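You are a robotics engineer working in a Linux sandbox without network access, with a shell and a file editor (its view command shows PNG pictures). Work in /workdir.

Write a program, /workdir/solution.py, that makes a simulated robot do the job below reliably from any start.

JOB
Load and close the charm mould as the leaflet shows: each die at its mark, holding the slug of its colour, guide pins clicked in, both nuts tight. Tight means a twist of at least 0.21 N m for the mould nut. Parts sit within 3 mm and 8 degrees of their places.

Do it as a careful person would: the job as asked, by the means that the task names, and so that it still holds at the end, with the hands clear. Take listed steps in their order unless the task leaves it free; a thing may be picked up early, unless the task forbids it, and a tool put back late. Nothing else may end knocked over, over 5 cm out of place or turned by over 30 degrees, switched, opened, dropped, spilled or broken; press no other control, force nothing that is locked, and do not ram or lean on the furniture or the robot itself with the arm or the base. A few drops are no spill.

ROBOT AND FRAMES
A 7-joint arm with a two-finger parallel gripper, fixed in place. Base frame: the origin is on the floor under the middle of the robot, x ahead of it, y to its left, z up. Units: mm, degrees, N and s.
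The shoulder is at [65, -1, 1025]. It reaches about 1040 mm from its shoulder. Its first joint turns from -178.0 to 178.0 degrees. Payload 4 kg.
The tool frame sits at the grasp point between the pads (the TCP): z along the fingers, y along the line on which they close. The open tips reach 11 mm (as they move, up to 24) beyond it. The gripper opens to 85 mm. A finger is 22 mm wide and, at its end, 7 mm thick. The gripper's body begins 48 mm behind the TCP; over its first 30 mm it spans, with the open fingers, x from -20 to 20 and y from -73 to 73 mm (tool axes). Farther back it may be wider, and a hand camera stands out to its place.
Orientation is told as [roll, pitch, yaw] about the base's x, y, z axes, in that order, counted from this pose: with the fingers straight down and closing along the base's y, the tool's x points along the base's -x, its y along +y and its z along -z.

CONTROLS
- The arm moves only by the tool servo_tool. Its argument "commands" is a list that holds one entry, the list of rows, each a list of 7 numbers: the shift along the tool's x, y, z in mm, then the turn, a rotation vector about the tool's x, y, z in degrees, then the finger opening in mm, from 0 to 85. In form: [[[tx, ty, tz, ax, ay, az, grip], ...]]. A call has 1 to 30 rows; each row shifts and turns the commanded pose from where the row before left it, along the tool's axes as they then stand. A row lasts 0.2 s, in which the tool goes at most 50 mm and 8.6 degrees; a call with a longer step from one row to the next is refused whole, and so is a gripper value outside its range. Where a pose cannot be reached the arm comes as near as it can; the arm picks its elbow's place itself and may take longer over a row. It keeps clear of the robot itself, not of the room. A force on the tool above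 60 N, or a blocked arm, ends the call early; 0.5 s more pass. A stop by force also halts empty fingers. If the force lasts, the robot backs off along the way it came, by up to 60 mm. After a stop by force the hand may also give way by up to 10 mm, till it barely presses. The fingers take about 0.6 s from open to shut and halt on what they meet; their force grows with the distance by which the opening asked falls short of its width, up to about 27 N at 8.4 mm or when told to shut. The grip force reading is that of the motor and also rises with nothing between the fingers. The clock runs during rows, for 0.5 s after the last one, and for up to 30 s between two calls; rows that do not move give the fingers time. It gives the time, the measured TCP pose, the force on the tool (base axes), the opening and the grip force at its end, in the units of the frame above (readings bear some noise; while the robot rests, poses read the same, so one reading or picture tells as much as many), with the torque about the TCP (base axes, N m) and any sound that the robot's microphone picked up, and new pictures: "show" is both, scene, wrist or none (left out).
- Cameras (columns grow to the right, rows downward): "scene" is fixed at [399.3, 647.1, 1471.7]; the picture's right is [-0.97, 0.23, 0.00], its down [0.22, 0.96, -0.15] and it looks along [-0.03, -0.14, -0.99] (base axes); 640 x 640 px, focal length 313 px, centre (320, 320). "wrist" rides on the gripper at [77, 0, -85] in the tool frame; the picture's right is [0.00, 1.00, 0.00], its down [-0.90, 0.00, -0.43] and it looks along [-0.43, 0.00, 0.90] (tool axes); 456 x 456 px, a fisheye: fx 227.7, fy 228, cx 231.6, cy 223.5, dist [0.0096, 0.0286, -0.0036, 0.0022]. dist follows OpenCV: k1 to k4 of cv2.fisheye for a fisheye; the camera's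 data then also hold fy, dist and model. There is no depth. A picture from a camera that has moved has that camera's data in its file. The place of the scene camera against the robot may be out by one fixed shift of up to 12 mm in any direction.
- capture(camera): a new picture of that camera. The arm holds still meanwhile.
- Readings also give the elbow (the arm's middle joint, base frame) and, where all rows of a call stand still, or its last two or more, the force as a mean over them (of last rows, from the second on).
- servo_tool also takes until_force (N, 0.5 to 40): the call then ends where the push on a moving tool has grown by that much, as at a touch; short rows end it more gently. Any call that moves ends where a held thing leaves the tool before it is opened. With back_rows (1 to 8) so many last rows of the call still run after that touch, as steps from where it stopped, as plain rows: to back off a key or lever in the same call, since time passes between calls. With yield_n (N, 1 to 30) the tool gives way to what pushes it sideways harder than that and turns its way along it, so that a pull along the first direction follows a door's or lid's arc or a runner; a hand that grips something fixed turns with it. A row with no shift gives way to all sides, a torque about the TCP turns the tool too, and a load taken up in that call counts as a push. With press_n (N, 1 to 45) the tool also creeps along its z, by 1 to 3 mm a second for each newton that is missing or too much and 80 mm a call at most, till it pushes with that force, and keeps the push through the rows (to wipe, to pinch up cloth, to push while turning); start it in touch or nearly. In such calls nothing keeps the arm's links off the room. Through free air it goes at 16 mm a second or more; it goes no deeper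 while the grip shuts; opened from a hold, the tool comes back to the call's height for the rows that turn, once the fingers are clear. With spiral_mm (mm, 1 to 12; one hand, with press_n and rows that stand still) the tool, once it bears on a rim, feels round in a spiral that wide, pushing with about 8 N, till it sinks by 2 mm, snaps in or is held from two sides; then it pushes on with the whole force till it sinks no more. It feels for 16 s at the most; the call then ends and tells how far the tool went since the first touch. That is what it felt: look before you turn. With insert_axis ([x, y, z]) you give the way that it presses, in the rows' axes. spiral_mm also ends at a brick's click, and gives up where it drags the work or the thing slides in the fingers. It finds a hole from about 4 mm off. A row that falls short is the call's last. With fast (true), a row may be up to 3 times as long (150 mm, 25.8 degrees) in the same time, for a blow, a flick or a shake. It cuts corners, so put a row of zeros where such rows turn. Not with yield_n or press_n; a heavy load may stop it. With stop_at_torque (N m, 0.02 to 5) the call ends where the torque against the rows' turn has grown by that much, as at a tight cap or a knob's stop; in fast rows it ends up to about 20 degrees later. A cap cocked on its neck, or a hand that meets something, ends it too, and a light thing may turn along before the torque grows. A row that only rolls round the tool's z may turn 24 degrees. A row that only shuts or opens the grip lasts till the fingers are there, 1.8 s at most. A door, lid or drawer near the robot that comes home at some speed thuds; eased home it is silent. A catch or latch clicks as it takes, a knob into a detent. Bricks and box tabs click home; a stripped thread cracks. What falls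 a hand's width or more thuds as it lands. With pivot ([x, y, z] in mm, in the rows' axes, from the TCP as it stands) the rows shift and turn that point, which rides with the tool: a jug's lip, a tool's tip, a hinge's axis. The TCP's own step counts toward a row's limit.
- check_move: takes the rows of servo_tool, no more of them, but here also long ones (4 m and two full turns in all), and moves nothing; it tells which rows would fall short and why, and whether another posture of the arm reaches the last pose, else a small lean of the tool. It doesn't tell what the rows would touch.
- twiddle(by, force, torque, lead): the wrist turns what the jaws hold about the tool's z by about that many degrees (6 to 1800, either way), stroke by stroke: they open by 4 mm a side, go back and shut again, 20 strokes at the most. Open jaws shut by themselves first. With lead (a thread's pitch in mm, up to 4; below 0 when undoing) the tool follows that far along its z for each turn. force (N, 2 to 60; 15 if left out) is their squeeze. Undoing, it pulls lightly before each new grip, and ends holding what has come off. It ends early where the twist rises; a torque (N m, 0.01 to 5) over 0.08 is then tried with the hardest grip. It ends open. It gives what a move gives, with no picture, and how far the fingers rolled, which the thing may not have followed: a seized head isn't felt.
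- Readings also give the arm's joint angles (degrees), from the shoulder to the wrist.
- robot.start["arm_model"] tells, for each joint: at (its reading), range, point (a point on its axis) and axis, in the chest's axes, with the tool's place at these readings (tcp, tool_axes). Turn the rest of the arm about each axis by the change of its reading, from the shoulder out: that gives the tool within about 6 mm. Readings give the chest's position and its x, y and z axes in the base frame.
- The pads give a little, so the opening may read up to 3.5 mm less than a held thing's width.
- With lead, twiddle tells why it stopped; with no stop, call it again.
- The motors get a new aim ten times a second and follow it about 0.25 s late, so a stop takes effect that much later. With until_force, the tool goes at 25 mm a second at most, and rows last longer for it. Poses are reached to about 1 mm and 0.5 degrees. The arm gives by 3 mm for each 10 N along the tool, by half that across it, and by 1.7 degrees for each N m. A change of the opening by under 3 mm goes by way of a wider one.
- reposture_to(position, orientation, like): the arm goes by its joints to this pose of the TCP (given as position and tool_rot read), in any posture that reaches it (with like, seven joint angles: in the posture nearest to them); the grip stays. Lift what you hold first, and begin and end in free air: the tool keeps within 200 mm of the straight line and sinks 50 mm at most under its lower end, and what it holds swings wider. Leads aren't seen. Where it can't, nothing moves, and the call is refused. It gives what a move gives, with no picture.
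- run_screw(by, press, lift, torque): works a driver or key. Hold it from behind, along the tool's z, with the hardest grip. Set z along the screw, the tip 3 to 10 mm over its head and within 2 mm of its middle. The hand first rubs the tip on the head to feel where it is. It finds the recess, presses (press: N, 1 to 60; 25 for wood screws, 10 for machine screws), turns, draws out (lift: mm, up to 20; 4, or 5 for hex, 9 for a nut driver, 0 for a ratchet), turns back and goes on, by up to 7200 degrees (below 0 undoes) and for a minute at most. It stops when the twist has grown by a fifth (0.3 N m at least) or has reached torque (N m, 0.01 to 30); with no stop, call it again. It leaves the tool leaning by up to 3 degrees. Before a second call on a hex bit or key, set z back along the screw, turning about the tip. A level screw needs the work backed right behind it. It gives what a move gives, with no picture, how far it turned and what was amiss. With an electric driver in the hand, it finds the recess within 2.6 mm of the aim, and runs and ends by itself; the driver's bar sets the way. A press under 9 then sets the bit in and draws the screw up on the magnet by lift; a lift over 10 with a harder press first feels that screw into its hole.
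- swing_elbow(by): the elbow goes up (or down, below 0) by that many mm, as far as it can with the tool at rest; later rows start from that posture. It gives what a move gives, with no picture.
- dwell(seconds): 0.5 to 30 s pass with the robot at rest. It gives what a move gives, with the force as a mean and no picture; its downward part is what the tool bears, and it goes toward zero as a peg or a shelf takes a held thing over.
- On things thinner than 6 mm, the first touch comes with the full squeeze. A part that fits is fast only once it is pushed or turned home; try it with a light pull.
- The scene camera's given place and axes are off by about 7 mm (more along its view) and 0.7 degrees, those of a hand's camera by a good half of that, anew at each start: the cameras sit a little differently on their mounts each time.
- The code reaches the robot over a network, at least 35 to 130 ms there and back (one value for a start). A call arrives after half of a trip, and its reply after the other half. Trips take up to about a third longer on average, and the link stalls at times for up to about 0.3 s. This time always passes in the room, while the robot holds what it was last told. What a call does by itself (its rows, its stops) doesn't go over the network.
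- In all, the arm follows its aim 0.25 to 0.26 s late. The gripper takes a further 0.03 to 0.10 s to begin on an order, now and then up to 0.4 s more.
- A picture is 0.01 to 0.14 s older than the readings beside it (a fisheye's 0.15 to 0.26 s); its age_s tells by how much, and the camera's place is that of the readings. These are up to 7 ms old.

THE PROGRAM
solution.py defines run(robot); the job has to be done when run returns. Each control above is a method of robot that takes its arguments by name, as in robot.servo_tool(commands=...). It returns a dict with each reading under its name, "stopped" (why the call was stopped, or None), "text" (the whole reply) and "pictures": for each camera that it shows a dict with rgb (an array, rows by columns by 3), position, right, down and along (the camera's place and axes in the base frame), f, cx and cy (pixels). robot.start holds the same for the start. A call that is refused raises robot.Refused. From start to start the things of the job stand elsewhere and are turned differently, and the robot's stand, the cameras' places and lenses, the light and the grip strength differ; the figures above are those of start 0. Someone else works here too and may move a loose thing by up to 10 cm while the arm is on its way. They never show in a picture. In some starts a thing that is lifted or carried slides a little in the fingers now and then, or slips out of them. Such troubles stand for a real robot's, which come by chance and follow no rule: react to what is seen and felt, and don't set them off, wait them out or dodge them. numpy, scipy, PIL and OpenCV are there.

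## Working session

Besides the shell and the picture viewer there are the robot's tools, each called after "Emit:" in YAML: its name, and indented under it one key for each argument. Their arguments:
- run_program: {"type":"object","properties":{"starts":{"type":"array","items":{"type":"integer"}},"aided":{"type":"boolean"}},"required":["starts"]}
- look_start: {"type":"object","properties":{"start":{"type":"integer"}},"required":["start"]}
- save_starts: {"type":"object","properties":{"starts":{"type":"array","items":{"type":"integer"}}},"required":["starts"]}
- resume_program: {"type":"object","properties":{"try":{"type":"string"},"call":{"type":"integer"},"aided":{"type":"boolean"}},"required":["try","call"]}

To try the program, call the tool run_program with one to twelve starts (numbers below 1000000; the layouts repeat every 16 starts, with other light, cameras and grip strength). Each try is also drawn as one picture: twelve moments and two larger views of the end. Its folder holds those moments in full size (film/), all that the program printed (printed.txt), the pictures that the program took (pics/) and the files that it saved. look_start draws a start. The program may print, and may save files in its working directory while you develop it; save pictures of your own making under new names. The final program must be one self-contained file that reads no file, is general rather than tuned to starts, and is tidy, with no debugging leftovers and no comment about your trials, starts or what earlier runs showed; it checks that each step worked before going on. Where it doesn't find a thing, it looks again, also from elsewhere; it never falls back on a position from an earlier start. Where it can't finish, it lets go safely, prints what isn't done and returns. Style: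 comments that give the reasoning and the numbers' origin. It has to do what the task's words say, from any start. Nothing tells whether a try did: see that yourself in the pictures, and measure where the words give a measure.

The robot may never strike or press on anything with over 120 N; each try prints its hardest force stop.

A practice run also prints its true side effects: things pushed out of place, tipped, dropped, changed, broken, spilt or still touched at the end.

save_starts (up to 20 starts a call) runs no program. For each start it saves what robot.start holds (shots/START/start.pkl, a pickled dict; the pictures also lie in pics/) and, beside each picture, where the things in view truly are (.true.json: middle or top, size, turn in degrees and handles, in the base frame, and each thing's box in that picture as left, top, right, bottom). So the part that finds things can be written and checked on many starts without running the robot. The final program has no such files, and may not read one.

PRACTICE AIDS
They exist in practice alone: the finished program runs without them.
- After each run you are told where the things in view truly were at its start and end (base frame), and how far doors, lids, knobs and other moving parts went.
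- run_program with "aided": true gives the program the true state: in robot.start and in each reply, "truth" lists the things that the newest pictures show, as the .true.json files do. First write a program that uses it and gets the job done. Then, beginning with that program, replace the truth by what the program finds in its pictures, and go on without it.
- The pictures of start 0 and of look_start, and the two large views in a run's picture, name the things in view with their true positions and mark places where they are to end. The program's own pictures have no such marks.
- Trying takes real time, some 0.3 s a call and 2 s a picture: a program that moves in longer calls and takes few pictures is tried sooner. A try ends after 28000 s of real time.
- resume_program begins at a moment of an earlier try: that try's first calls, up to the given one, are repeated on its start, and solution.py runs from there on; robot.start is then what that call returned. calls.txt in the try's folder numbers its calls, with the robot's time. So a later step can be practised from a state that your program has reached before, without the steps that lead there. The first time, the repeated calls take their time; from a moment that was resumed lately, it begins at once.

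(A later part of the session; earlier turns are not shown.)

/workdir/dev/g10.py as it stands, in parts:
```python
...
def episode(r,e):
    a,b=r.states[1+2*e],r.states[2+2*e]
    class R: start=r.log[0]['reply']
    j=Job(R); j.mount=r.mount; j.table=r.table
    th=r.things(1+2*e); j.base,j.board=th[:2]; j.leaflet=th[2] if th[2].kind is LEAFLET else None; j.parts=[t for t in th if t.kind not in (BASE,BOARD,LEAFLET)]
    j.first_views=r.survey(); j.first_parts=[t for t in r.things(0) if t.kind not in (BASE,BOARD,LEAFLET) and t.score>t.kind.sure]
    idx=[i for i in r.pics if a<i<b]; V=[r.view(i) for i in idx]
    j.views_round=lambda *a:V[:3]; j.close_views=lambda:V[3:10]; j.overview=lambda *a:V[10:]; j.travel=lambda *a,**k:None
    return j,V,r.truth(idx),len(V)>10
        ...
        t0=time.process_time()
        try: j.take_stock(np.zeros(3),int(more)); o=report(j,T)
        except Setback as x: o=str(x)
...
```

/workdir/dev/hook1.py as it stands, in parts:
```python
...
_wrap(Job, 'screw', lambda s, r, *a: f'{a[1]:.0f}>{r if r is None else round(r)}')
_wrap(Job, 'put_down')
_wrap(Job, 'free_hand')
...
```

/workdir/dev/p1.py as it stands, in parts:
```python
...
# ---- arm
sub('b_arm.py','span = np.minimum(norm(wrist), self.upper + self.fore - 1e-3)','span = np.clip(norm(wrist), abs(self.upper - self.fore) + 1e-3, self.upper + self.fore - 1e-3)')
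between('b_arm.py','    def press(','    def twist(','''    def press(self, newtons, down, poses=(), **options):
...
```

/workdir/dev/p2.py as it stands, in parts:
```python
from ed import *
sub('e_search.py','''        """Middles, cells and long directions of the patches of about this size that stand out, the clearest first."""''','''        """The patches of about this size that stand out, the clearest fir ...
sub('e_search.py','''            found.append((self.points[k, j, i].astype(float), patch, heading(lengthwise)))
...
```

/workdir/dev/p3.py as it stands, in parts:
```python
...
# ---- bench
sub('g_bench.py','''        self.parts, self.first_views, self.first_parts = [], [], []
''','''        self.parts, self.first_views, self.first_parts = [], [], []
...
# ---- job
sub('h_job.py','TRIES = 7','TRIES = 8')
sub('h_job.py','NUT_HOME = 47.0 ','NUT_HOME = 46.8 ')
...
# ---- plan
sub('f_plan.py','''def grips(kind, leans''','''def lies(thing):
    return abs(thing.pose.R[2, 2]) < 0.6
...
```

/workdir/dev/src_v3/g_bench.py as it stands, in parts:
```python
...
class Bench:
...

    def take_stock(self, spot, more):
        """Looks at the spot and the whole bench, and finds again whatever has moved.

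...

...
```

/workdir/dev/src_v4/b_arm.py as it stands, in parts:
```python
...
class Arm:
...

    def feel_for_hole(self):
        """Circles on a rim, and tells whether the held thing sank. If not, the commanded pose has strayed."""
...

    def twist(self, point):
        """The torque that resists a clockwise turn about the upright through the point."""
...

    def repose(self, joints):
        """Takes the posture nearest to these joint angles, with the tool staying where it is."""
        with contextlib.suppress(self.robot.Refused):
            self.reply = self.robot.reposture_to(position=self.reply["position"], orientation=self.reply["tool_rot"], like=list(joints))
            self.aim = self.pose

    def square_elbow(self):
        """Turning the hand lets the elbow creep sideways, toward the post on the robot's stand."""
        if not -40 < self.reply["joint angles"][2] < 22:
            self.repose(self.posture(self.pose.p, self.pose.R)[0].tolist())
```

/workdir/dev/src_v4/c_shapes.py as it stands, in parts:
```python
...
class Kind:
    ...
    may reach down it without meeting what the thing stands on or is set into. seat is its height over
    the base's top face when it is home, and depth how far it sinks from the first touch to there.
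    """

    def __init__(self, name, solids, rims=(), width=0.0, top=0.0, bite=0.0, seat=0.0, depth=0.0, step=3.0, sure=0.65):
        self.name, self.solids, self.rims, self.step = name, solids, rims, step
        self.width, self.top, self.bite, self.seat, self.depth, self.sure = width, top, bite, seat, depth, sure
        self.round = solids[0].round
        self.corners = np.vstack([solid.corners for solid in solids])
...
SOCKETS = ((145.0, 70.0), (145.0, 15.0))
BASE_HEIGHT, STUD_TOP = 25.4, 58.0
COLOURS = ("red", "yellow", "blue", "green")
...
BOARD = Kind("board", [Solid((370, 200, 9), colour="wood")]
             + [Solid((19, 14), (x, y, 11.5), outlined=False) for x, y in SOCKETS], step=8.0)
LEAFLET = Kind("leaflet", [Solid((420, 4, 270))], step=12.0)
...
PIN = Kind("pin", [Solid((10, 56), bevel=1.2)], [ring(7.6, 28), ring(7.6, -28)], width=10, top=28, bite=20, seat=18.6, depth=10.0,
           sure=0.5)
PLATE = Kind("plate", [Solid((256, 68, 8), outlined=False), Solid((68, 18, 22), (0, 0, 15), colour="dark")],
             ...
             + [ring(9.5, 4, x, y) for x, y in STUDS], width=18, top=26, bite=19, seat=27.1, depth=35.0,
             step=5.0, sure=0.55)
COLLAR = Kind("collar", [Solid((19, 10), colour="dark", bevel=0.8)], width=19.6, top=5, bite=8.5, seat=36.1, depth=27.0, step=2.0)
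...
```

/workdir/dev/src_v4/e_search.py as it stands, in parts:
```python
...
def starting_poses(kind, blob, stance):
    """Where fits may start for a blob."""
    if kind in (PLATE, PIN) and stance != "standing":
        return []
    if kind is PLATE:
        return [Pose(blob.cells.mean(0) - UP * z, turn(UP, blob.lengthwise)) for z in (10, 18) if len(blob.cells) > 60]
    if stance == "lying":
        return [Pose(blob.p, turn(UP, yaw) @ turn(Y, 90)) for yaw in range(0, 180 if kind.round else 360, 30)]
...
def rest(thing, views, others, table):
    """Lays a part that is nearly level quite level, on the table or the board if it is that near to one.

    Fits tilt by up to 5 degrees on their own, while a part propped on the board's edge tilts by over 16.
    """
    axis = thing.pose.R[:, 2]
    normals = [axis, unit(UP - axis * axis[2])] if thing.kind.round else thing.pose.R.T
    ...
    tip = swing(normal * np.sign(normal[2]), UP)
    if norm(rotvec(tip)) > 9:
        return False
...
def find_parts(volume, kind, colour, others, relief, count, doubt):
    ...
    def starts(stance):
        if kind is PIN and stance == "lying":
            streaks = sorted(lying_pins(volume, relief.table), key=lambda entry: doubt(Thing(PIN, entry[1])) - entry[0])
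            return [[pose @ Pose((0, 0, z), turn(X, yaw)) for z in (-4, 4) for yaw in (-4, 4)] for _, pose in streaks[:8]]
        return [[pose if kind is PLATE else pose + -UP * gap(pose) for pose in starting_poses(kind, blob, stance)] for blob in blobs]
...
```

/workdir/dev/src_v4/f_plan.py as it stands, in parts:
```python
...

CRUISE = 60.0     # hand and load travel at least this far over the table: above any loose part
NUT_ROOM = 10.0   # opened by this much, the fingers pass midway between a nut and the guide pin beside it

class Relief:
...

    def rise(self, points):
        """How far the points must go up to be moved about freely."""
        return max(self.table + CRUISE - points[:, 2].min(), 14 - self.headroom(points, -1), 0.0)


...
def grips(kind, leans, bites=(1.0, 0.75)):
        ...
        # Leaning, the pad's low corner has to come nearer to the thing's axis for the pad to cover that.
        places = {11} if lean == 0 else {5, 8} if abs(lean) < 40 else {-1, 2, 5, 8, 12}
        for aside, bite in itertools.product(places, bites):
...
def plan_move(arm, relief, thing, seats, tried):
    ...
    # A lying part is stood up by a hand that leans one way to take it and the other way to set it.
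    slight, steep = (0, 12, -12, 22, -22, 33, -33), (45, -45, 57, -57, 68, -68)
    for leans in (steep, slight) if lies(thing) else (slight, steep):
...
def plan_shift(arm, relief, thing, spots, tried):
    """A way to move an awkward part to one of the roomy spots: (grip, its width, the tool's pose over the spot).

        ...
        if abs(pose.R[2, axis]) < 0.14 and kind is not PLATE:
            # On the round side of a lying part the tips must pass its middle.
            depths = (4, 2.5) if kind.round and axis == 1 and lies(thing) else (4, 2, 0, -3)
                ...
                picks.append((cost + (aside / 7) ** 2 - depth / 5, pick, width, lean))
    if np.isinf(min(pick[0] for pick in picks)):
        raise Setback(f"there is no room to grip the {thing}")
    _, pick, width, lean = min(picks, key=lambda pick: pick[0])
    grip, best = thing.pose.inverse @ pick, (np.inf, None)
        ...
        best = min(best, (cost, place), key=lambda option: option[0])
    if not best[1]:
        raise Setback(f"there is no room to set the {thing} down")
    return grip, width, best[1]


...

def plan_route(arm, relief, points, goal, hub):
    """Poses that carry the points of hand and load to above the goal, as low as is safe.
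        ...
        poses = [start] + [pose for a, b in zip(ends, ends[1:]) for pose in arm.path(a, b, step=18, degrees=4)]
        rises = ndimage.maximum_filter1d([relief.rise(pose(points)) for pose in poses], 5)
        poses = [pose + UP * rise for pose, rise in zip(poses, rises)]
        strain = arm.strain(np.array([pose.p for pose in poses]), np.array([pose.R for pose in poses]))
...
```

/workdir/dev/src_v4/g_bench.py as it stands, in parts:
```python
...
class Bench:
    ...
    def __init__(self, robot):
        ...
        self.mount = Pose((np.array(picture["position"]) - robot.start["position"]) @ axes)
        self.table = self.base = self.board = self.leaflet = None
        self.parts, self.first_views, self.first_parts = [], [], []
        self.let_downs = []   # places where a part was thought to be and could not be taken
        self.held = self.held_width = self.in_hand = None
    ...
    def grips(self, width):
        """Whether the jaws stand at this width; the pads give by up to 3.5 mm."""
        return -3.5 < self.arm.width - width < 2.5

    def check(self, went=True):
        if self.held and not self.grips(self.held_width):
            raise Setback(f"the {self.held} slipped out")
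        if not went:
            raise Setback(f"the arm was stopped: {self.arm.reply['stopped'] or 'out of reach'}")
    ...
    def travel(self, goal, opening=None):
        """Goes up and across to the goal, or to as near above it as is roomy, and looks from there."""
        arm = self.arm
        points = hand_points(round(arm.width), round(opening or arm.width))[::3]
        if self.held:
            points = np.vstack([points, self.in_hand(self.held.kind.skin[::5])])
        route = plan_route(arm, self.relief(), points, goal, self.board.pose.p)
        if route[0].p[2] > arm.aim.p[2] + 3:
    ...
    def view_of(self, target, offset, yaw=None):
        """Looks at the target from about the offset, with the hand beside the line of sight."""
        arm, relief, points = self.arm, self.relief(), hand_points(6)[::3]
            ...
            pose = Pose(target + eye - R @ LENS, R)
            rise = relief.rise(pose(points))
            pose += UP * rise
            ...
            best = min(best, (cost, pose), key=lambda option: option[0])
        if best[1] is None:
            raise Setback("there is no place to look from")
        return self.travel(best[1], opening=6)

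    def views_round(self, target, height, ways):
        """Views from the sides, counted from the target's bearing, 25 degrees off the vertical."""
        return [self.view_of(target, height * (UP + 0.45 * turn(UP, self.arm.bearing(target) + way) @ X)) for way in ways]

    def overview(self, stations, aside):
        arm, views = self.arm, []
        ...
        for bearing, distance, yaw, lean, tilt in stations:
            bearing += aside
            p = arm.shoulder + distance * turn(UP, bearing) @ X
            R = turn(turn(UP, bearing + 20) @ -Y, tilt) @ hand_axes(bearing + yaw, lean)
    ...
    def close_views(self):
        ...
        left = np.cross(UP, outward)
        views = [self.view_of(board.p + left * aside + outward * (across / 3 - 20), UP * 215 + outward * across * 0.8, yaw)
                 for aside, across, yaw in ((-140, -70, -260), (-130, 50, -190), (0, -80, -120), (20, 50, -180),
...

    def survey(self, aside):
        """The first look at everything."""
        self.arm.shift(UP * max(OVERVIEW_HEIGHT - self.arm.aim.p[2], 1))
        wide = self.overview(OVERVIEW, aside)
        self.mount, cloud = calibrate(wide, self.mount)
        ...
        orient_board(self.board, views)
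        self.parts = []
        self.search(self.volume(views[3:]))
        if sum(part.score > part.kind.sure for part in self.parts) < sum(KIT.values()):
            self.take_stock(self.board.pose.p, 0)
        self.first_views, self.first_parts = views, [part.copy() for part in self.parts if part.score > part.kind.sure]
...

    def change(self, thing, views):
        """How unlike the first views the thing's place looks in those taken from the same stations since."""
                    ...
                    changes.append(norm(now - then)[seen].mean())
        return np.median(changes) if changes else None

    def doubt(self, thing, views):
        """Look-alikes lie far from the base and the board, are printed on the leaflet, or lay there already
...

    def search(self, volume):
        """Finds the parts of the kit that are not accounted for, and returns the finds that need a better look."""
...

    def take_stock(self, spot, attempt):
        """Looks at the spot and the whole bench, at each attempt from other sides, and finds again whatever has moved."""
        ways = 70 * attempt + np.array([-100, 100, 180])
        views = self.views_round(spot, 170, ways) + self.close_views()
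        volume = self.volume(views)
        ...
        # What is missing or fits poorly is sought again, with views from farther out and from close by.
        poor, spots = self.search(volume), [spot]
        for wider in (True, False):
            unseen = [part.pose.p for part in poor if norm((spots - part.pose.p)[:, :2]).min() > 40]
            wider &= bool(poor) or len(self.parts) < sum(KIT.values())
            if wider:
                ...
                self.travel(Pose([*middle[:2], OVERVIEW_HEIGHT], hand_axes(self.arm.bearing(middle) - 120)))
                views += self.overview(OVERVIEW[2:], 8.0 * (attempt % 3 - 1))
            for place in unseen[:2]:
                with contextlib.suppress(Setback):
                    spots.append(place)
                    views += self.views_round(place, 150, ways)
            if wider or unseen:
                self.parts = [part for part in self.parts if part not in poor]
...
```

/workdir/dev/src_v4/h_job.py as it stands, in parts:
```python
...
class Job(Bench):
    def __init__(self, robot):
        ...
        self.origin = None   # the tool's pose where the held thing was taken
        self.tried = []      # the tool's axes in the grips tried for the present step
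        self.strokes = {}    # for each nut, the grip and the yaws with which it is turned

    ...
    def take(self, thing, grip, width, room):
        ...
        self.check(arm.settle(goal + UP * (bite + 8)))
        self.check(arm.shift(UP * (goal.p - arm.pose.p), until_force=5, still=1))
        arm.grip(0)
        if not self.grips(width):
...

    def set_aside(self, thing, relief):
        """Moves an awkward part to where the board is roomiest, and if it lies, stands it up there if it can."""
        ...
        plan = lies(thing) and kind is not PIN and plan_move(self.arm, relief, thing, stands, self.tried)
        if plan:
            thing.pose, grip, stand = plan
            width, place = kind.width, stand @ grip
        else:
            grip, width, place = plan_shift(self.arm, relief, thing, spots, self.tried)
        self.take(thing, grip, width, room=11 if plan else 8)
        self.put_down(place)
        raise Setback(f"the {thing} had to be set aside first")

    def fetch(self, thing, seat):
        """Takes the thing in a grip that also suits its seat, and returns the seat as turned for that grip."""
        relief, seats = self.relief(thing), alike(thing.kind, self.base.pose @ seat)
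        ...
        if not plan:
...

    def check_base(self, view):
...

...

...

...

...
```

View /workdir/pics/a.png

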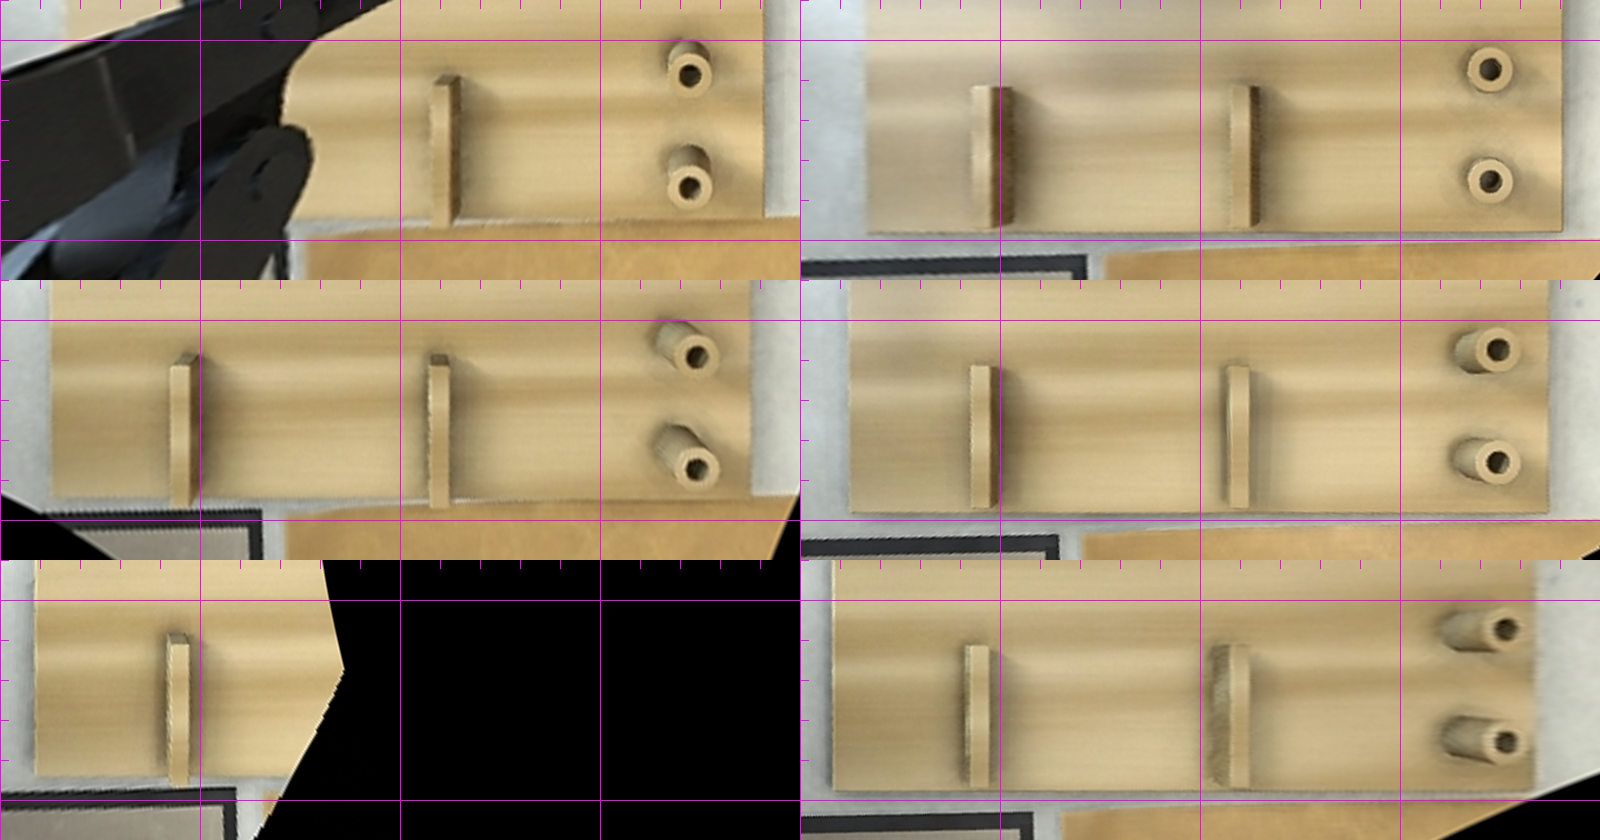

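```bash
cd /workdir/dev; python3 - <<'EOF'
from ed import *
# shapes
sub('c_shapes.py','''             + [Solid((19, 14), (x, y, 11.5), outlined=False) for x, y in SOCKETS], step=8.0)''',
'''             + [Solid((21, 16), (x, y, 12.5), outlined=False) for x, y in SOCKETS]
             + [Solid((10, 70, 10), RAILS + X * x - UP * 5, outlined=False) for x in (-65, 65)], step=8.0)''')
sub('c_shapes.py','''BASE_HEIGHT, STUD_TOP''','''RAILS = np.array([-45.0, 58.5, 14.5])   # on the board, midway between the tops of the two rails that bear the plate
BASE_HEIGHT, STUD_TOP''')
sub('c_shapes.py','''    the base's top face when it is home, and depth how far it sinks from the first touch to there.
''','''    the base's top face when it is home, and depth how far it sinks from the first touch to there.
    sure is the score of a good fit, and askew the tilt that a fit of a level thing may show.
''')
sub('c_shapes.py','''step=3.0, sure=0.65):
        self.name, self.solids, self.rims, self.step = name, solids, rims, step
        self.width, self.top, self.bite, self.seat, self.depth, self.sure = width, top, bite, seat, depth, sure
''','''step=3.0, sure=0.65, askew=9.0):
        self.name, self.solids, self.rims, self.step, self.sure, self.askew = name, solids, rims, step, sure, askew
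        self.width, self.top, self.bite, self.seat, self.depth = width, top, bite, seat, depth
''')
sub('c_shapes.py','           sure=0.5)','           sure=0.5, askew=5.0)')
sub('c_shapes.py','step=5.0, sure=0.55)','step=5.0, sure=0.55, askew=2.5)')
# search
sub('e_search.py','''    if kind in (PLATE, PIN) and stance != "standing":
        return []
    if kind is PLATE:
        return [Pose(blob.cells.mean(0) - UP * z, turn(UP, blob.lengthwise)) for z in (10, 18) if len(blob.cells) > 60]
''','''    if kind is PLATE and stance in ("standing", "propped") and len(blob.cells) > 60:
        tips = [(0, 0)] if stance == "standing" else itertools.product((-12, 0, 12), (-10, -5, 0, 5, 10))
        return [Pose(blob.cells.mean(0), turn(UP, blob.lengthwise) @ turn(X, roll) @ turn(Y, pitch)) @ Pose(-UP * z)
                for roll, pitch in tips for z in (10, 18)]
    if kind is PLATE or kind is PIN and stance != "standing":
        return []
''')
sub('e_search.py','''    """Lays a part that is nearly level quite level, on the table or the board if it is that near to one.

    Fits tilt by up to 5 degrees on their own, while a part propped on the board's edge tilts by over 16.
    """
''','''    """Lays a part that is nearly level quite level, on the table or the board if it is that near to one."""
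''')
sub('e_search.py','if norm(rotvec(tip)) > 9:','if norm(rotvec(tip)) > thing.kind.askew:')
sub('e_search.py','key=lambda entry: doubt(Thing(PIN, entry[1])) - entry[0])','key=lambda entry: 2 * doubt(Thing(PIN, entry[1])) - entry[0])')
sub('e_search.py','in streaks[:8]]','in streaks[:12]]')
# plan
sub('f_plan.py','''CRUISE = 60.0     # hand and load travel at least this far over the table: above any loose part
''','''CRUISE = 60.0     # the empty hand travels at least this far over the table
CARRY = 40.0      # a load goes just over a die on the board, so that it neither bounces nor rolls far if it falls
''')
sub('f_plan.py','''    def rise(self, points):
        """How far the points must go up to be moved about freely."""
        return max(self.table + CRUISE - points[:, 2].min(), 14 - self.headroom(points, -1), 0.0)
''','''    def rise(self, points, height=CRUISE):
        """How far the points must go up (below 0: may come down) to be moved about freely."""
        return max(self.table + height - points[:, 2].min(), 14 - self.headroom(points, -1))
''')
sub('f_plan.py','def plan_route(arm, relief, points, goal, hub):','def plan_route(arm, relief, points, goal, hub, loaded):')
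sub('f_plan.py','''        rises = ndimage.maximum_filter1d([relief.rise(pose(points)) for pose in poses], 5)
''','''        rises = ndimage.maximum_filter1d([relief.rise(pose(points), CARRY if loaded else CRUISE) for pose in poses], 5)
        # A load comes down where it may, by up to 12 mm from one pose to the next.
        count = np.arange(len(poses))
        rises = np.maximum(rises, -12 * loaded * np.minimum(count, count[::-1]))
''')
sub('f_plan.py','{-1, 2, 5, 8, 12}','{-1, 2, 3.4, 5, 8, 12}')
sub('f_plan.py','(45, -45, 57, -57, 68, -68)','(45, -45, 57, -57, 68, -68, 77, -77)')
between('f_plan.py','''            # On the round side of a lying part''','''    if np.isinf(min(''','''            # On the round side of a lying part the tips must pass its middle. A pin may be taken by a free end,
            # while its ends themselves slip from the pads easily.
            barrel = kind.round and axis == 1 and lies(thing)
            span = kind.top + 2 if barrel else 9
            for yaw, lean, share, depth in itertools.product((-90, 90), (45, -45) if roll else (0, 15, -15), np.linspace(-1, 1, 9),
                                                             (3.5, 2.5) if barrel else (4, 2, 0, -3)):
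                R = hand_axes(heading(pose.R[:, axis]) + yaw, lean)
                pick = Pose(pose.p + R @ [share * span, 0, depth - fingertip(width)], R)
                cost = pose_cost(arm, relief, pick, hand_points(width, width + 8)) + staleness(pick, tried)
                picks.append((cost + 1.7 * share ** 2 - depth / 5 + 4 * (width > 50), pick, width, lean))
''')
# bench
sub('g_bench.py','''        self.let_downs = []''','''        self.spot = None      # where the work is, and so where to look first if it goes wrong
        self.let_downs = []''')
sub('g_bench.py','''        """Whether the jaws stand at this width; the pads give by up to 3.5 mm."""
        return -3.5 < self.arm.width - width < 2.5

    def check(self, went=True):
        if self.held and not self.grips(self.held_width):
            raise Setback(f"the {self.held} slipped out")
''','''        """Whether the jaws stand at this width; the pads give by up to 3.5 mm, on a pin by less."""
        return -min(3.5, 0.2 * width) < self.arm.width - width < 2.5

    def check(self, went=True):
        if self.held:
            if not self.grips(self.held_width):
                self.spot = (self.spot + self.arm.pose.p) / 2
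                raise Setback(f"the {self.held} slipped out")
            self.spot = self.arm.pose(self.in_hand.p)
''')
sub('g_bench.py','goal, self.board.pose.p)','goal, self.board.pose.p, bool(self.held))')
sub('g_bench.py','rise = relief.rise(pose(points))','rise = max(relief.rise(pose(points)), 0)')
sub('g_bench.py','''        """Looks at the target from about the offset, with the hand beside the line of sight."""''',
'''        """Looks at the target from about the offset, with the hand beside the line of sight; a list of one view or none."""''')
sub('g_bench.py','''        if best[1] is None:
            raise Setback("there is no place to look from")
        return self.travel(best[1], opening=6)
''','''        return [self.travel(best[1], opening=6)] if best[1] else []
''')
sub('g_bench.py','''        return [self.view_of(target, height * (UP + 0.45 * turn(UP, self.arm.bearing(target) + way) @ X)) for way in ways]
''','''        target = np.array([*target[:2], min(target[2], self.table + 50)])
        return [view for way in ways for view in self.view_of(target, height * (UP + 0.45 * turn(UP, self.arm.bearing(target) + way) @ X))]
''')
sub('g_bench.py','def overview(self, stations, aside):','def overview(self, stations):')
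sub('g_bench.py','            bearing += aside\n','            bearing += self.aside\n')
between('g_bench.py','''        views = [self.view_of(board.p + left''','''    def survey''','''        sights = [(board.p + left * aside + outward * (across / 3 - 20), UP * 215 + outward * across * 0.8, yaw)
                  for aside, across, yaw in ((-140, -70, -260), (-130, 50, -190), (0, -80, -120), (20, 50, -180),
                                             (150, -80, -260), (170, 40, -150))]
        near, far = sorted(self.base.pose([(-70, 0, 0), (70, 0, 0)]), key=lambda end: norm(end - board.p))
        return [view for sight in sights + [(near, UP * 200, -100), (far, UP * 200, -190)] for view in self.view_of(*sight)]

''')
sub('g_bench.py','''        """The first look at everything."""
''','''        """The first look at everything, from stations that lie so many degrees aside."""
        self.aside = aside
''')
sub('g_bench.py','self.overview(OVERVIEW, aside)','self.overview(OVERVIEW)')
sub('g_bench.py','self.table = self.base = self.board = self.leaflet = None','self.aside = self.table = self.base = self.board = self.leaflet = None')
sub('g_bench.py','''        self.parts = []
        self.search(self.volume(views[3:]))''','''        self.parts, self.spot = [], self.board.pose.p
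        self.search(self.volume(views[3:]))''')
sub('g_bench.py','self.take_stock(self.board.pose.p, 0)','self.take_stock(0)')
sub('g_bench.py','''        return np.median(changes) if changes else None
''','''        return changes
''')
between('g_bench.py','''    def doubt(self''','''    def search(''','''    def remoteness(self, p):
        return min(self.base.distance(p), self.board.distance(p))

    def doubt(self, thing, views):
        """Look-alikes lie far from the base and the board, are printed on the leaflet, or lay there already
        while the real parts were elsewhere."""
        p = thing.pose.p
        doubt = 0.2 * ramp(self.remoteness(p), 70, 220) + 0.05 * sum(norm(p - place) < 12 for place in self.let_downs)
        if self.leaflet:
            doubt += 0.3 * ramp(self.leaflet.distance(p), 12, 6)
        known = [part for part in self.first_parts if str(part) == str(thing) and norm(part.pose.p - p) > 10]
        if len(known) == KIT[thing.kind, thing.colour]:
            # Grain and blur alone make a change of about 0.04, steel on steel 0.11, any other part 0.2 and more.
            doubt += np.interp(np.median(self.changes(thing, views) or 0.08), (0.06, 0.1, 0.2), (0.3, 0, -0.1))
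        return doubt

''')
sub('g_bench.py','def change(self, thing, views):','def changes(self, thing, views):')
sub('g_bench.py','def take_stock(self, spot, attempt):','def take_stock(self, attempt):')
sub('g_bench.py','views = self.views_round(spot, 170, ways)','views = self.views_round(self.spot, 150, ways)')
sub('g_bench.py','poor, spots = self.search(volume), [spot]','poor, spots = self.search(volume), [self.spot]')
sub('g_bench.py','''            unseen = [part.pose.p for part in poor if norm((spots - part.pose.p)[:, :2]).min() > 40]
''','''            unseen = [p for p in (part.pose.p for part in poor) if norm((spots - p)[:, :2]).min() > 40 and self.free_to_visit(p)]
''')
sub('g_bench.py','''self.overview(OVERVIEW[2:], 8.0 * (attempt % 3 - 1))''','''self.overview(OVERVIEW[2:])''')
sub('g_bench.py','''                with contextlib.suppress(Setback):
                    spots.append(place)
                    views += self.views_round(place, 150, ways)
''','''                spots.append(place)
                views += self.views_round(place, 150, ways)
''')
sub('g_bench.py','''    def doubt(self, thing''','''    def free_to_visit(self, p):
        """Farther out stand tall things that are not in the height map."""
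        return self.remoteness(p) < 160 and not (self.leaflet and self.leaflet.distance(p) < 90)

    def doubt(self, thing''')
# job
sub('h_job.py','''        arm = self.arm
        view = self.travel(thing.pose @ grip + UP * 45''','''        arm, self.spot = self.arm, thing.pose.p
        view = self.travel(thing.pose @ grip + UP * 45''')
sub('h_job.py','''        self.check(arm.shift(UP * (goal.p - arm.pose.p), until_force=5, still=1))
''','''        # Beside a lying pin the tips go so deep that they may touch what it lies on.
        if not arm.shift(UP * (goal.p - arm.pose.p), until_force=5, still=1):
            self.check(arm.pose.p[2] < goal.p[2] + 2)
            arm.shift(UP * 0.5)
''')
sub('h_job.py','''    def set_aside(self, thing, relief):''','''    def shift_plate(self, side):
        """A dropped pin may roll against or under the loose plate, which then makes way as far as its rails allow."""
        plate = next((part for part in self.parts if part.kind is PLATE), None)
        places = alike(PLATE, self.board.pose @ Pose(RAILS + [0, 24 * side, 4]))
        plan = plate and plan_move(self.arm, self.relief(plate), plate, places, ())
        if plan:
            plate.pose, grip, place = plan
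            self.take(plate, grip, PLATE.width, room=11)
            self.put_down(place @ grip)

    def set_aside(self, thing, relief):''')
sub('h_job.py','''        if plan:
            thing.pose, grip, stand = plan
            width, place = kind.width, stand @ grip
        else:
            grip, width, place = plan_shift(self.arm, relief, thing, spots, self.tried)
        self.take(thing, grip, width, room=11 if plan else 8)
        self.put_down(place)
''','''        if plan:
            thing.pose, grip, stand = plan
            self.take(thing, grip, kind.width, room=11)
            self.put_down(stand @ grip)
        elif plan := plan_shift(self.arm, relief, thing, spots, self.tried):
            grip, width, place = plan
            self.take(thing, grip, width, room=8)
            self.put_down(place)
        else:
            across = self.board.pose.inverse(thing.pose.p)[1] - RAILS[1]
            if abs(across) < 70:
                self.shift_plate(-np.sign(across))
            raise Setback(f"there was no room to grip the {thing}")
''')
sub('f_plan.py','''    if np.isinf(min(pick[0] for pick in picks)):
        raise Setback(f"there is no room to grip the {thing}")
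''','''    if np.isinf(min(pick[0] for pick in picks)):
        return None
''')
sub('f_plan.py','''    if not best[1]:
        raise Setback(f"there is no room to set the {thing} down")
    return grip, width, best[1]
''','''    return best[1] and (grip, width, best[1])
''')
sub('f_plan.py','''    """A way to move an awkward part to one of the roomy spots: (grip''','''    """A way, if there is one, to move an awkward part to one of the roomy spots: (grip''')
between('b_arm.py','    def feel_for_hole','    def twist','')
between('b_arm.py','    def repose','    def square_elbow','')
sub('b_arm.py','''            self.repose(self.posture(self.pose.p, self.pose.R)[0].tolist())
''','''            with contextlib.suppress(self.robot.Refused):
                self.reply = self.robot.reposture_to(position=self.reply["position"], orientation=self.reply["tool_rot"],
                                                     like=self.posture(self.pose.p, self.pose.R)[0].tolist())
                self.aim = self.pose
''')
between('h_job.py','    def lower(self, goal):','    def let_go','''    def dab(self, floor):
        """Feels for the hole till the tool sinks under this height, first the way in which the rim pushes.

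        Dabs leave the loose base, and a pin that is held by its very end, where they are; rubbing would not.
        """
        arm = self.arm
        middle = arm.pose + UP * 2.5
        way = heading(np.array(arm.reply["contact_force"]))
        for radius, aside in itertools.product((1.7, 3.3), (0, 50, -50, 100, -100, 155, -155)):
            arm.follow([arm.aim + UP * 3, middle + radius * (turn(UP, way + aside) @ X)])
            arm.shift(UP * (floor - 2 - middle.p[2]), step=1.5, until_force=3)
            self.check()
            if arm.pose.p[2] < floor:
                return

    def lower(self, goal):
        """Lowers the held thing by feel, and returns how far short of the goal it stays."""
        arm, kind = self.arm, self.held.kind

        def short():
            self.check()
            return arm.pose.p[2] - goal.p[2]

        def sink(newtons):
            arm.shift(-UP * (short() + 3), step=2 if kind is PIN else 4, until_force=newtons)

        sink(3.5)
        if kind is PLATE:
            for radius in (1.2, 2, 3, 2):
                if short() > 2:
                    self.wiggle(radius)
        else:
            on_rim = CATCH + 2 if kind is PIN else kind.depth - 2.2
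            if short() > on_rim:
                # A near miss slides in over the chamfers.
                arm.press(5, -UP)
                if short() > on_rim:
                    self.dab(goal.p[2] + on_rim)
                sink(3.5)
        if kind is not PIN and short() > 2:
            sink(8)
        return short()

''')
sub('h_job.py','''        if not loose:
            raise''','''        if not loose:
            if kind is PIN and self.attempt in (2, 5):
                self.shift_plate(1 if self.attempt == 2 else -1)
            raise''')
sub('h_job.py','''            view = self.view_of(thing.pose.p, UP * 150)
        else:
            seat = self.fetch(thing, seat)
            view = self.insert(seat)
        if kind is PIN and "snap" not in self.arm.heard:
            view = self.push_home(thing, seat)
        self.confirm(thing, seat, view)
''','''            views = self.view_of(thing.pose.p, UP * 150)
        else:
            seat = self.fetch(thing, seat)
            views = [self.insert(seat)]
        if kind is PIN and "snap" not in self.arm.heard:
            views = [self.push_home(thing, seat)]
        self.confirm(thing, seat, views)
''')
sub('h_job.py','''    def confirm(self, thing, seat, view):''','''    def confirm(self, thing, seat, views):''')
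sub('h_job.py','''        self.check_base(view)
        views = [view]
        for ways''','''        self.check_base(*views)
        for ways''')
sub('h_job.py','''    def check_base(self, view):
        if not self.follow_base([view]):''','''    def check_base(self, *views):
        if not self.follow_base(views):''')
sub('h_job.py','''        if nut not in self.strokes:''','''        self.spot = places[0]
        if nut not in self.strokes:''')
sub('h_job.py','''        for attempt in range(TRIES):
            try:
                if attempt:
                    spot = np.array([*self.arm.pose([0, 0, 24])[:2], self.table + 10])
                    self.free_hand()
                    self.take_stock(spot, attempt - 1)
''','''        for self.attempt in range(TRIES):
            try:
                if self.attempt:
                    self.free_hand()
                    self.take_stock(self.attempt - 1)
''')
sub('h_job.py','''        self.tried = []      # the tool's axes in the grips tried for the present step
''','''        self.attempt = 0     # how often the present step has failed
        self.tried = []      # the tool's axes in the grips tried for it
''')
EOF
python3 - <<'EOF'
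s=open('/workdir/dev/hook.py').read()
s=s.replace("def take_stock(self, spot, more):\n    say('> stock', spot, more,","def take_stock(self, more):\n    say('> stock', self.spot, more,").replace("_stock(self, spot, more)","_stock(self, more)")
s=s.replace("def check_base(self, view):\n    a = self.base.pose; _base(self, view)","def check_base(self, *view):\n    a = self.base.pose; _base(self, *view)")
s=s.replace("_wrap(Job, 'put_down')","_wrap(Job, 'put_down'); _wrap(Job, 'dab', lambda *a: 'DAB'); _wrap(Job, 'shift_plate', lambda *a: 'PLATESHIFT')")
open('/workdir/dev/hook.py','w').write(s)
s=open('/workdir/dev/g10.py').read()
s=s.replace("j.take_stock(np.zeros(3),int(more))","j.take_stock(int(more))").replace("j.mount=r.mount;","j.mount=r.mount; j.spot=np.zeros(3);").replace("a,b=r.states[1+2*e],r.states[2+2*e]","k=r.states.index(e) if e in r.states else 1+2*e; a,b=r.states[k:k+2]").replace("r.things(1+2*e)","r.things(k)")
s=s.replace("j.views_round=lambda *a:V[:3]; j.close_views=lambda:V[3:10]; j.overview=lambda *a:V[10:];","q=[V[:3]]; j.views_round=lambda *a:q.pop() if q else []; j.close_views=lambda:V[3:10]; w=[V[10:]]; j.overview=lambda *a:w.pop() if w else [];")
open('/workdir/dev/g10.py','w').write(s)
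EOF
(python3 g10.py 016_start103:160:189:219:303 016_start99:1:2:5 > o1.txt 2>&1 & python3 g10.py 016_start106:0:1:2:3:4 016_start108:0:1:2:3 > o2.txt 2>&1; wait); cat o1.txt o2.txt
```

```text
016_start103 160 10 23s n=15 bas86 pla75 nut67 nut69 col78 col79 pin80 pin65/t90
016_start103 189 10 23s n=15 bas87 pla78 nut80 nut73 col86 col83 pin82/t1 pin64/t90
016_start103 219 19 21s n=15 bas73 pla75 nut77 nut76 col84 col80 pin83 pin65/t90
016_start103 303 10 24s n=15 bas78 pla78 nut82 nut76 col86 col85 pin70/t90
016_start99 1 19 32s n=15 bas75 pla77 nut82 nut81 col81 col77 pin82 pin82/t90
016_start99 2 19 32s n=15 bas80 pla77 nut83 nut84 col85 col81 pin80 pin76/t90
016_start99 5 19 19s n=15 bas78 pla75 nut83 nut79 col86 col86 pin78 pin75/t90
016_start106 0 10 9s n=15 bas79 pla78 slu79 slu64 slu76 nut83 nut81 col84 col75 pin84 pin83 slu90
016_start106 1 10 8s n=15 bas84 pla78 nut78 nut75 col85 col87 pin79 pin79 slu80
016_start106 2 16 85s n=15 bas84 nut77 nut75 col78 col77 pla84/t8
016_start106 3 19 77s n=15 bas85 nut78 nut76 col83 col75 pla84/t8
016_start106 4 19 60s n=15 bas81 nut83 nut82 col86 col82 pla86/t8
016_start108 0 10 8s n=15 bas86 pla82 slu89 slu85 slu87 slu78 nut91 nut85 col82 col87 pin86/t1 pin83 die92
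016_start108 1 10 9s n=15 bas86 pla82 slu88 slu87 slu84 slu80 nut88 nut81 col81 col89 pin86 pin83 die95
016_start108 2 22 79s n=15 bas77 nut90 nut82 col80 col54/ERR185/t74
016_start108 3 22 78s n=14 bas75 nut89 nut82
```

```bash
cd /workdir/dev; ls; wc -l src/*.py; cat build.sh; ls /workdir/runs | tail -30
```

```text
all.py
build.sh
c1.py
c2.py
c3.py
c4.py
cam.py
d1.py
d2.py
d3.py
d4.py
d5.py
dg.py
e1.py
e_1.py
ed.py
f1.py
f2.py
f3.py
f4.py
f5.py
f6.py
f7.py
f8.py
f9.py
fake.py
g1.py
g10.py
g2.py
g3.py
g4.py
g5.py
g6.py
g7.py
g8.py
g9.py
h1.py
h2.py
h3.py
h4.py
h5.py
h6.py
h7.py
hook.py
hook1.py
hook2.py
hook3.py
l1.py
lib.py
lm.py
mont.py
o1.txt
o2.txt
p1.py
p2.py
p3.py
pads.pkl
pairs.pkl
src
src_v1
src_v2
src_v3
src_v4
v1.py
v2.py
v3.py
v4.py
v5.py
v6.py
w1.py
w10.py
w11.py
w12.py
w13.py
w14.py
w15.py
w16.py
w17.py
w18.py
w19.py
w2.py
w20.py
w21.py
w22.py
w3.py
w4.py
w5.py
w6.py
w7.py
w8.py
w9.py
x1.py
x2.py
x3.py
x4.py
x5.py
x6.py
x7.py
x8.py
xlib.py
  100 src/a_basics.py
  131 src/b_arm.py
  135 src/c_shapes.py
  201 src/d_vision.py
  272 src/e_search.py
  225 src/f_plan.py
  260 src/g_bench.py
  452 src/h_job.py
 1776 total
#!/bin/bash
cd /workdir/dev; cat src/*.py "$@" > /workdir/solution.py; python3 -m py_compile /workdir/solution.py
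012_start35
012_start36
012_start38
012_start40
012_start43
012_start46
013_start48
013_start50
013_start53
013_start54
013_start56
013_start62
014_start64
014_start66
014_start69
014_start70
014_start72
014_start78
015_start81
015_start82
015_start86
015_start89
015_start91
015_start94
016_start100
016_start103
016_start106
016_start108
016_start109
016_start99
```

```bash
cd /workdir/dev; cat src/a_basics.py src/b_arm.py
```

```text
"""Loads and closes the charm mould.

The wrist camera is calibrated on the scene itself, every part is found by its colour and measured by
fitting its outline in several pictures, each grip is planned against a height map of what stands
around, and each placing is checked by touch and by a picture. Units: mm, degrees, N, N m.
"""
import collections
import contextlib
import functools
import itertools

import cv2
import numpy as np
from scipy import ndimage
from scipy.optimize import least_squares
from scipy.spatial.transform import Rotation

X, Y, UP = np.eye(3)
FINGERS_DOWN = np.diag([-1.0, 1.0, -1.0])


class Setback(Exception):
    """A step went wrong in a way that a fresh look and another try may cure."""


def turn(axis, degrees):
    """Rotation matrices about an axis; degrees may be an array."""
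    vectors = np.multiply.outer(np.asarray(degrees, float), np.asarray(axis, float))
    return Rotation.from_rotvec(vectors.reshape(-1, 3), degrees=True).as_matrix().reshape(*vectors.shape, 3)


def rotvec(matrix):
    return Rotation.from_matrix(matrix).as_rotvec(degrees=True)


def norm(v):
    return np.linalg.norm(v, axis=-1)


def unit(v):
    return v / (norm(v)[..., None] + 1e-12)


def dot(a, b):
    return np.sum(a * b, axis=-1)


def wrap(degrees):
    return (degrees + 180.0) % 360.0 - 180.0


def angle(a, b):
    return np.degrees(np.arccos(np.clip(dot(unit(a), unit(b)), -1.0, 1.0)))


def angle_about(axis, a, b):
    return np.degrees(np.arctan2(dot(np.cross(a, b), axis), dot(a, b)))


def heading(v):
    return np.degrees(np.arctan2(v[..., 1], v[..., 0]))


def swing(a, b):
    """The smallest turn that takes direction a to direction b."""
    return turn(unit(np.cross(a, b)), angle(a, b))


def ramp(value, zero, one):
    return np.clip((value - zero) / (one - zero), 0.0, 1.0)


def hand_axes(yaw, lean=0.0):
    """Fingers down, leaning about their closing line; a positive lean lifts the camera."""
    return turn(UP, yaw) @ turn(Y, lean) @ FINGERS_DOWN


class Pose:
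    """A place and three axes (the columns of R). Called on points, it carries them out of its frame."""

    def __init__(self, p, R=np.eye(3)):
        self.p, self.R = np.array(p, float), np.array(R, float)

    def __call__(self, points):
        return np.asarray(points, float) @ self.R.T + self.p

    def __matmul__(self, other):
        return Pose(self(other.p), self.R @ other.R)

    def __add__(self, shift):
        return Pose(self.p + shift, self.R)

    @property
    def inverse(self):
        return Pose(-self.p @ self.R, self.R.T)

    def turned(self, rotation, about):
        return Pose(about + rotation @ (self.p - about), rotation @ self.R)


# ---------------------------------------------------------------------------------------------- arm

def tool_pose(reply):
    return Pose(reply["position"], Rotation.from_euler("xyz", reply["tool_rot"], degrees=True).as_matrix() @ FINGERS_DOWN)


class Arm:
    """Absolute moves on top of servo_tool's relative rows."""

    def __init__(self, robot):
        self.robot = robot
        self.reply = robot.start
        self.opening, self.heard = 85.0, ""
        self.aim = self.pose
        model = robot.start["arm_model"]
        joints = np.array(model["point"], float)
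        self.shoulder = np.array([*joints[0, :2], joints[1, 2]]) + robot.start["chest position"]
        self.upper = norm(joints[3] - joints[1])
        self.fore = norm(joints[5] - joints[3])
        self.hand = norm(np.array(model["tcp"]) - joints[5])

    @property
    def pose(self):
        return tool_pose(self.reply)

    @property
    def width(self):
        return self.reply["grip_width"]

    def bearing(self, p):
        return heading(p - self.shoulder)

    def posture(self, p, R):
        """Joint angles for tool poses with the elbow straight up, and the reach left over."""
        tool = R[..., 2]
        wrist = p - self.hand * tool - self.shoulder
        span = np.clip(norm(wrist), abs(self.upper - self.fore) + 1e-3, self.upper + self.fore - 1e-3)
        at_shoulder = np.arccos((self.upper ** 2 + span ** 2 - self.fore ** 2) / (2 * self.upper * span))
        at_elbow = np.arccos((span ** 2 - self.upper ** 2 - self.fore ** 2) / (2 * self.upper * self.fore))
        lift = np.radians(angle(wrist, UP)) - at_shoulder
        out = unit(wrist * [1, 1, 0])
        fore = np.sin(lift + at_elbow)[..., None] * out + np.cos(lift + at_elbow)[..., None] * UP
        hinge = unit(np.cross(fore, tool))
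        joints = [heading(wrist), np.degrees(lift), 0 * lift, np.degrees(at_elbow),
                  angle_about(-fore, np.cross(UP, out), hinge), angle(fore, tool),
                  angle_about(-tool, hinge, -R[..., 1])]
        return np.stack(joints, -1), self.upper + self.fore - norm(wrist)

    def strain(self, p, R):
        """0 for an easy pose, growing toward the joints' limits, infinite beyond them."""
        joints, spare = self.posture(p, R)
        q = np.abs(joints)
        near = np.stack([ramp(spare, 45, 8), ramp(q[..., 3], 125, 140), ramp(q[..., 4], 50, 100),
                         ramp(q[..., 5], 30, 12), ramp(q[..., 5], 100, 113), ramp(q[..., 6], 100, 155)])
        return np.where(near.max(0) < 1, (near ** 2).sum(0), np.inf)

    def unwound_yaw(self, pose):
        """The hand's yaw, counted so that it never jumps across the last joint's gap."""
        yaw = heading(swing(pose.R[:, 2], -UP) @ pose.R[:, 1]) - 90
        middle = self.bearing(pose.p) - 180
        return middle + wrap(yaw - middle)

    def path(self, start, end, step=48.0, degrees=8.2):
        """Poses along the straight line, spaced within a row's limits of 50 mm and 8.6 degrees."""
        yaw0, yaw1 = self.unwound_yaw(start), self.unwound_yaw(end)
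        tilt0, tilt1 = (rotvec(swing(-UP, pose.R[:, 2])) for pose in (start, end))
        for count in itertools.count(max(int(np.ceil(norm(end.p - start.p) / step)), int(abs(yaw1 - yaw0) / 2 / degrees), 1)):
            share = np.linspace(0, 1, count + 1)
            axes = Rotation.from_rotvec(tilt0 + share[:, None] * (tilt1 - tilt0), degrees=True).as_matrix() \
                @ hand_axes(yaw0 + share * (yaw1 - yaw0))
            if norm(rotvec(axes[1:] @ axes[:-1].transpose(0, 2, 1))).max() <= degrees:
                return [Pose(start.p + s * (end.p - start.p), R) for s, R in zip(share[1:], axes[1:])]

    def follow(self, poses, still=0, opening=None, **options):
        """Goes through the poses and then rests for some rows, in which the fingers go to the opening."""
        poses = [self.aim, *poses]
        steps = [a.inverse @ b for a, b in zip(poses, poses[1:])]
        rows = [[*step.p, *rotvec(step.R), self.opening] for step in steps]
        if opening is not None:
            self.opening = float(np.clip(opening, 0, 85))
        rows += [[0] * 6 + [self.opening]] * still
        show = options.pop("show", "none")
        for k in range(0, len(rows), 30):
            self.reply = self.robot.servo_tool(commands=[[[float(v) for v in row] for row in rows[k:k + 30]]],
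                                               show=show if k + 30 >= len(rows) else "none", **options)
            self.heard += self.reply.get("heard", "")
            if self.reply["stopped"] or any("out of reach" in key for key in self.reply):
                self.aim = self.pose
                if "row's line" in str(self.reply["stopped"]):
                    # Touches are made on straight moves, and leave the commanded pose on that line.
                    way = unit(poses[-1].p - poses[0].p)
                    self.aim = poses[0] + way * dot(self.pose.p - poses[0].p, way)
                return False
        # Sticking joints cost up to 3 mm and a load 0.3 mm a newton; a larger miss means that the count is off.
        lost = norm(self.pose.p - poses[-1].p) > 5 + 0.3 * norm(self.reply["contact_force"])
        self.aim = self.pose if lost else poses[-1]
        return True

    def move(self, pose, step=48.0, **options):
        return self.follow(self.path(self.aim, pose, step), **options)

    def shift(self, by, step=48.0, **options):
        return self.move(self.aim + by, step, **options)

    def grip(self, opening):
        self.follow([], still=1, opening=opening)

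    def settle(self, goal):
        """Goes to the pose. The joints stick and slip by about 0.7 mm, so only a larger miss is worth mending."""
        went = self.move(goal, step=20, still=1)
        off = goal.p - self.pose.p
        return went and (norm(off[:2]) < 0.8 or self.shift(0.7 * off, still=1))

    def press(self, newtons, down, poses=(), **options):
        """Pushes along the direction with a steady force, at rest or through the poses. A hard push takes longer to build."""
        self.follow(poses, still=max(newtons // 2, 3), press_n=newtons, insert_axis=(down @ self.aim.R).tolist(), **options)
        self.aim = self.pose

    def twist(self, point):
        """The torque that resists a clockwise turn about the upright through the point."""
        return self.reply["ft_torque"][2] + np.cross(self.pose.p - point, self.reply["contact_force"])[2] / 1000

    def square_elbow(self):
        """Turning the hand lets the elbow creep sideways, toward the post on the robot's stand."""
        if not -40 < self.reply["joint angles"][2] < 22:
            with contextlib.suppress(self.robot.Refused):
                self.reply = self.robot.reposture_to(position=self.reply["position"], orientation=self.reply["tool_rot"],
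                                                     like=self.posture(self.pose.p, self.pose.R)[0].tolist())
                self.aim = self.pose
```

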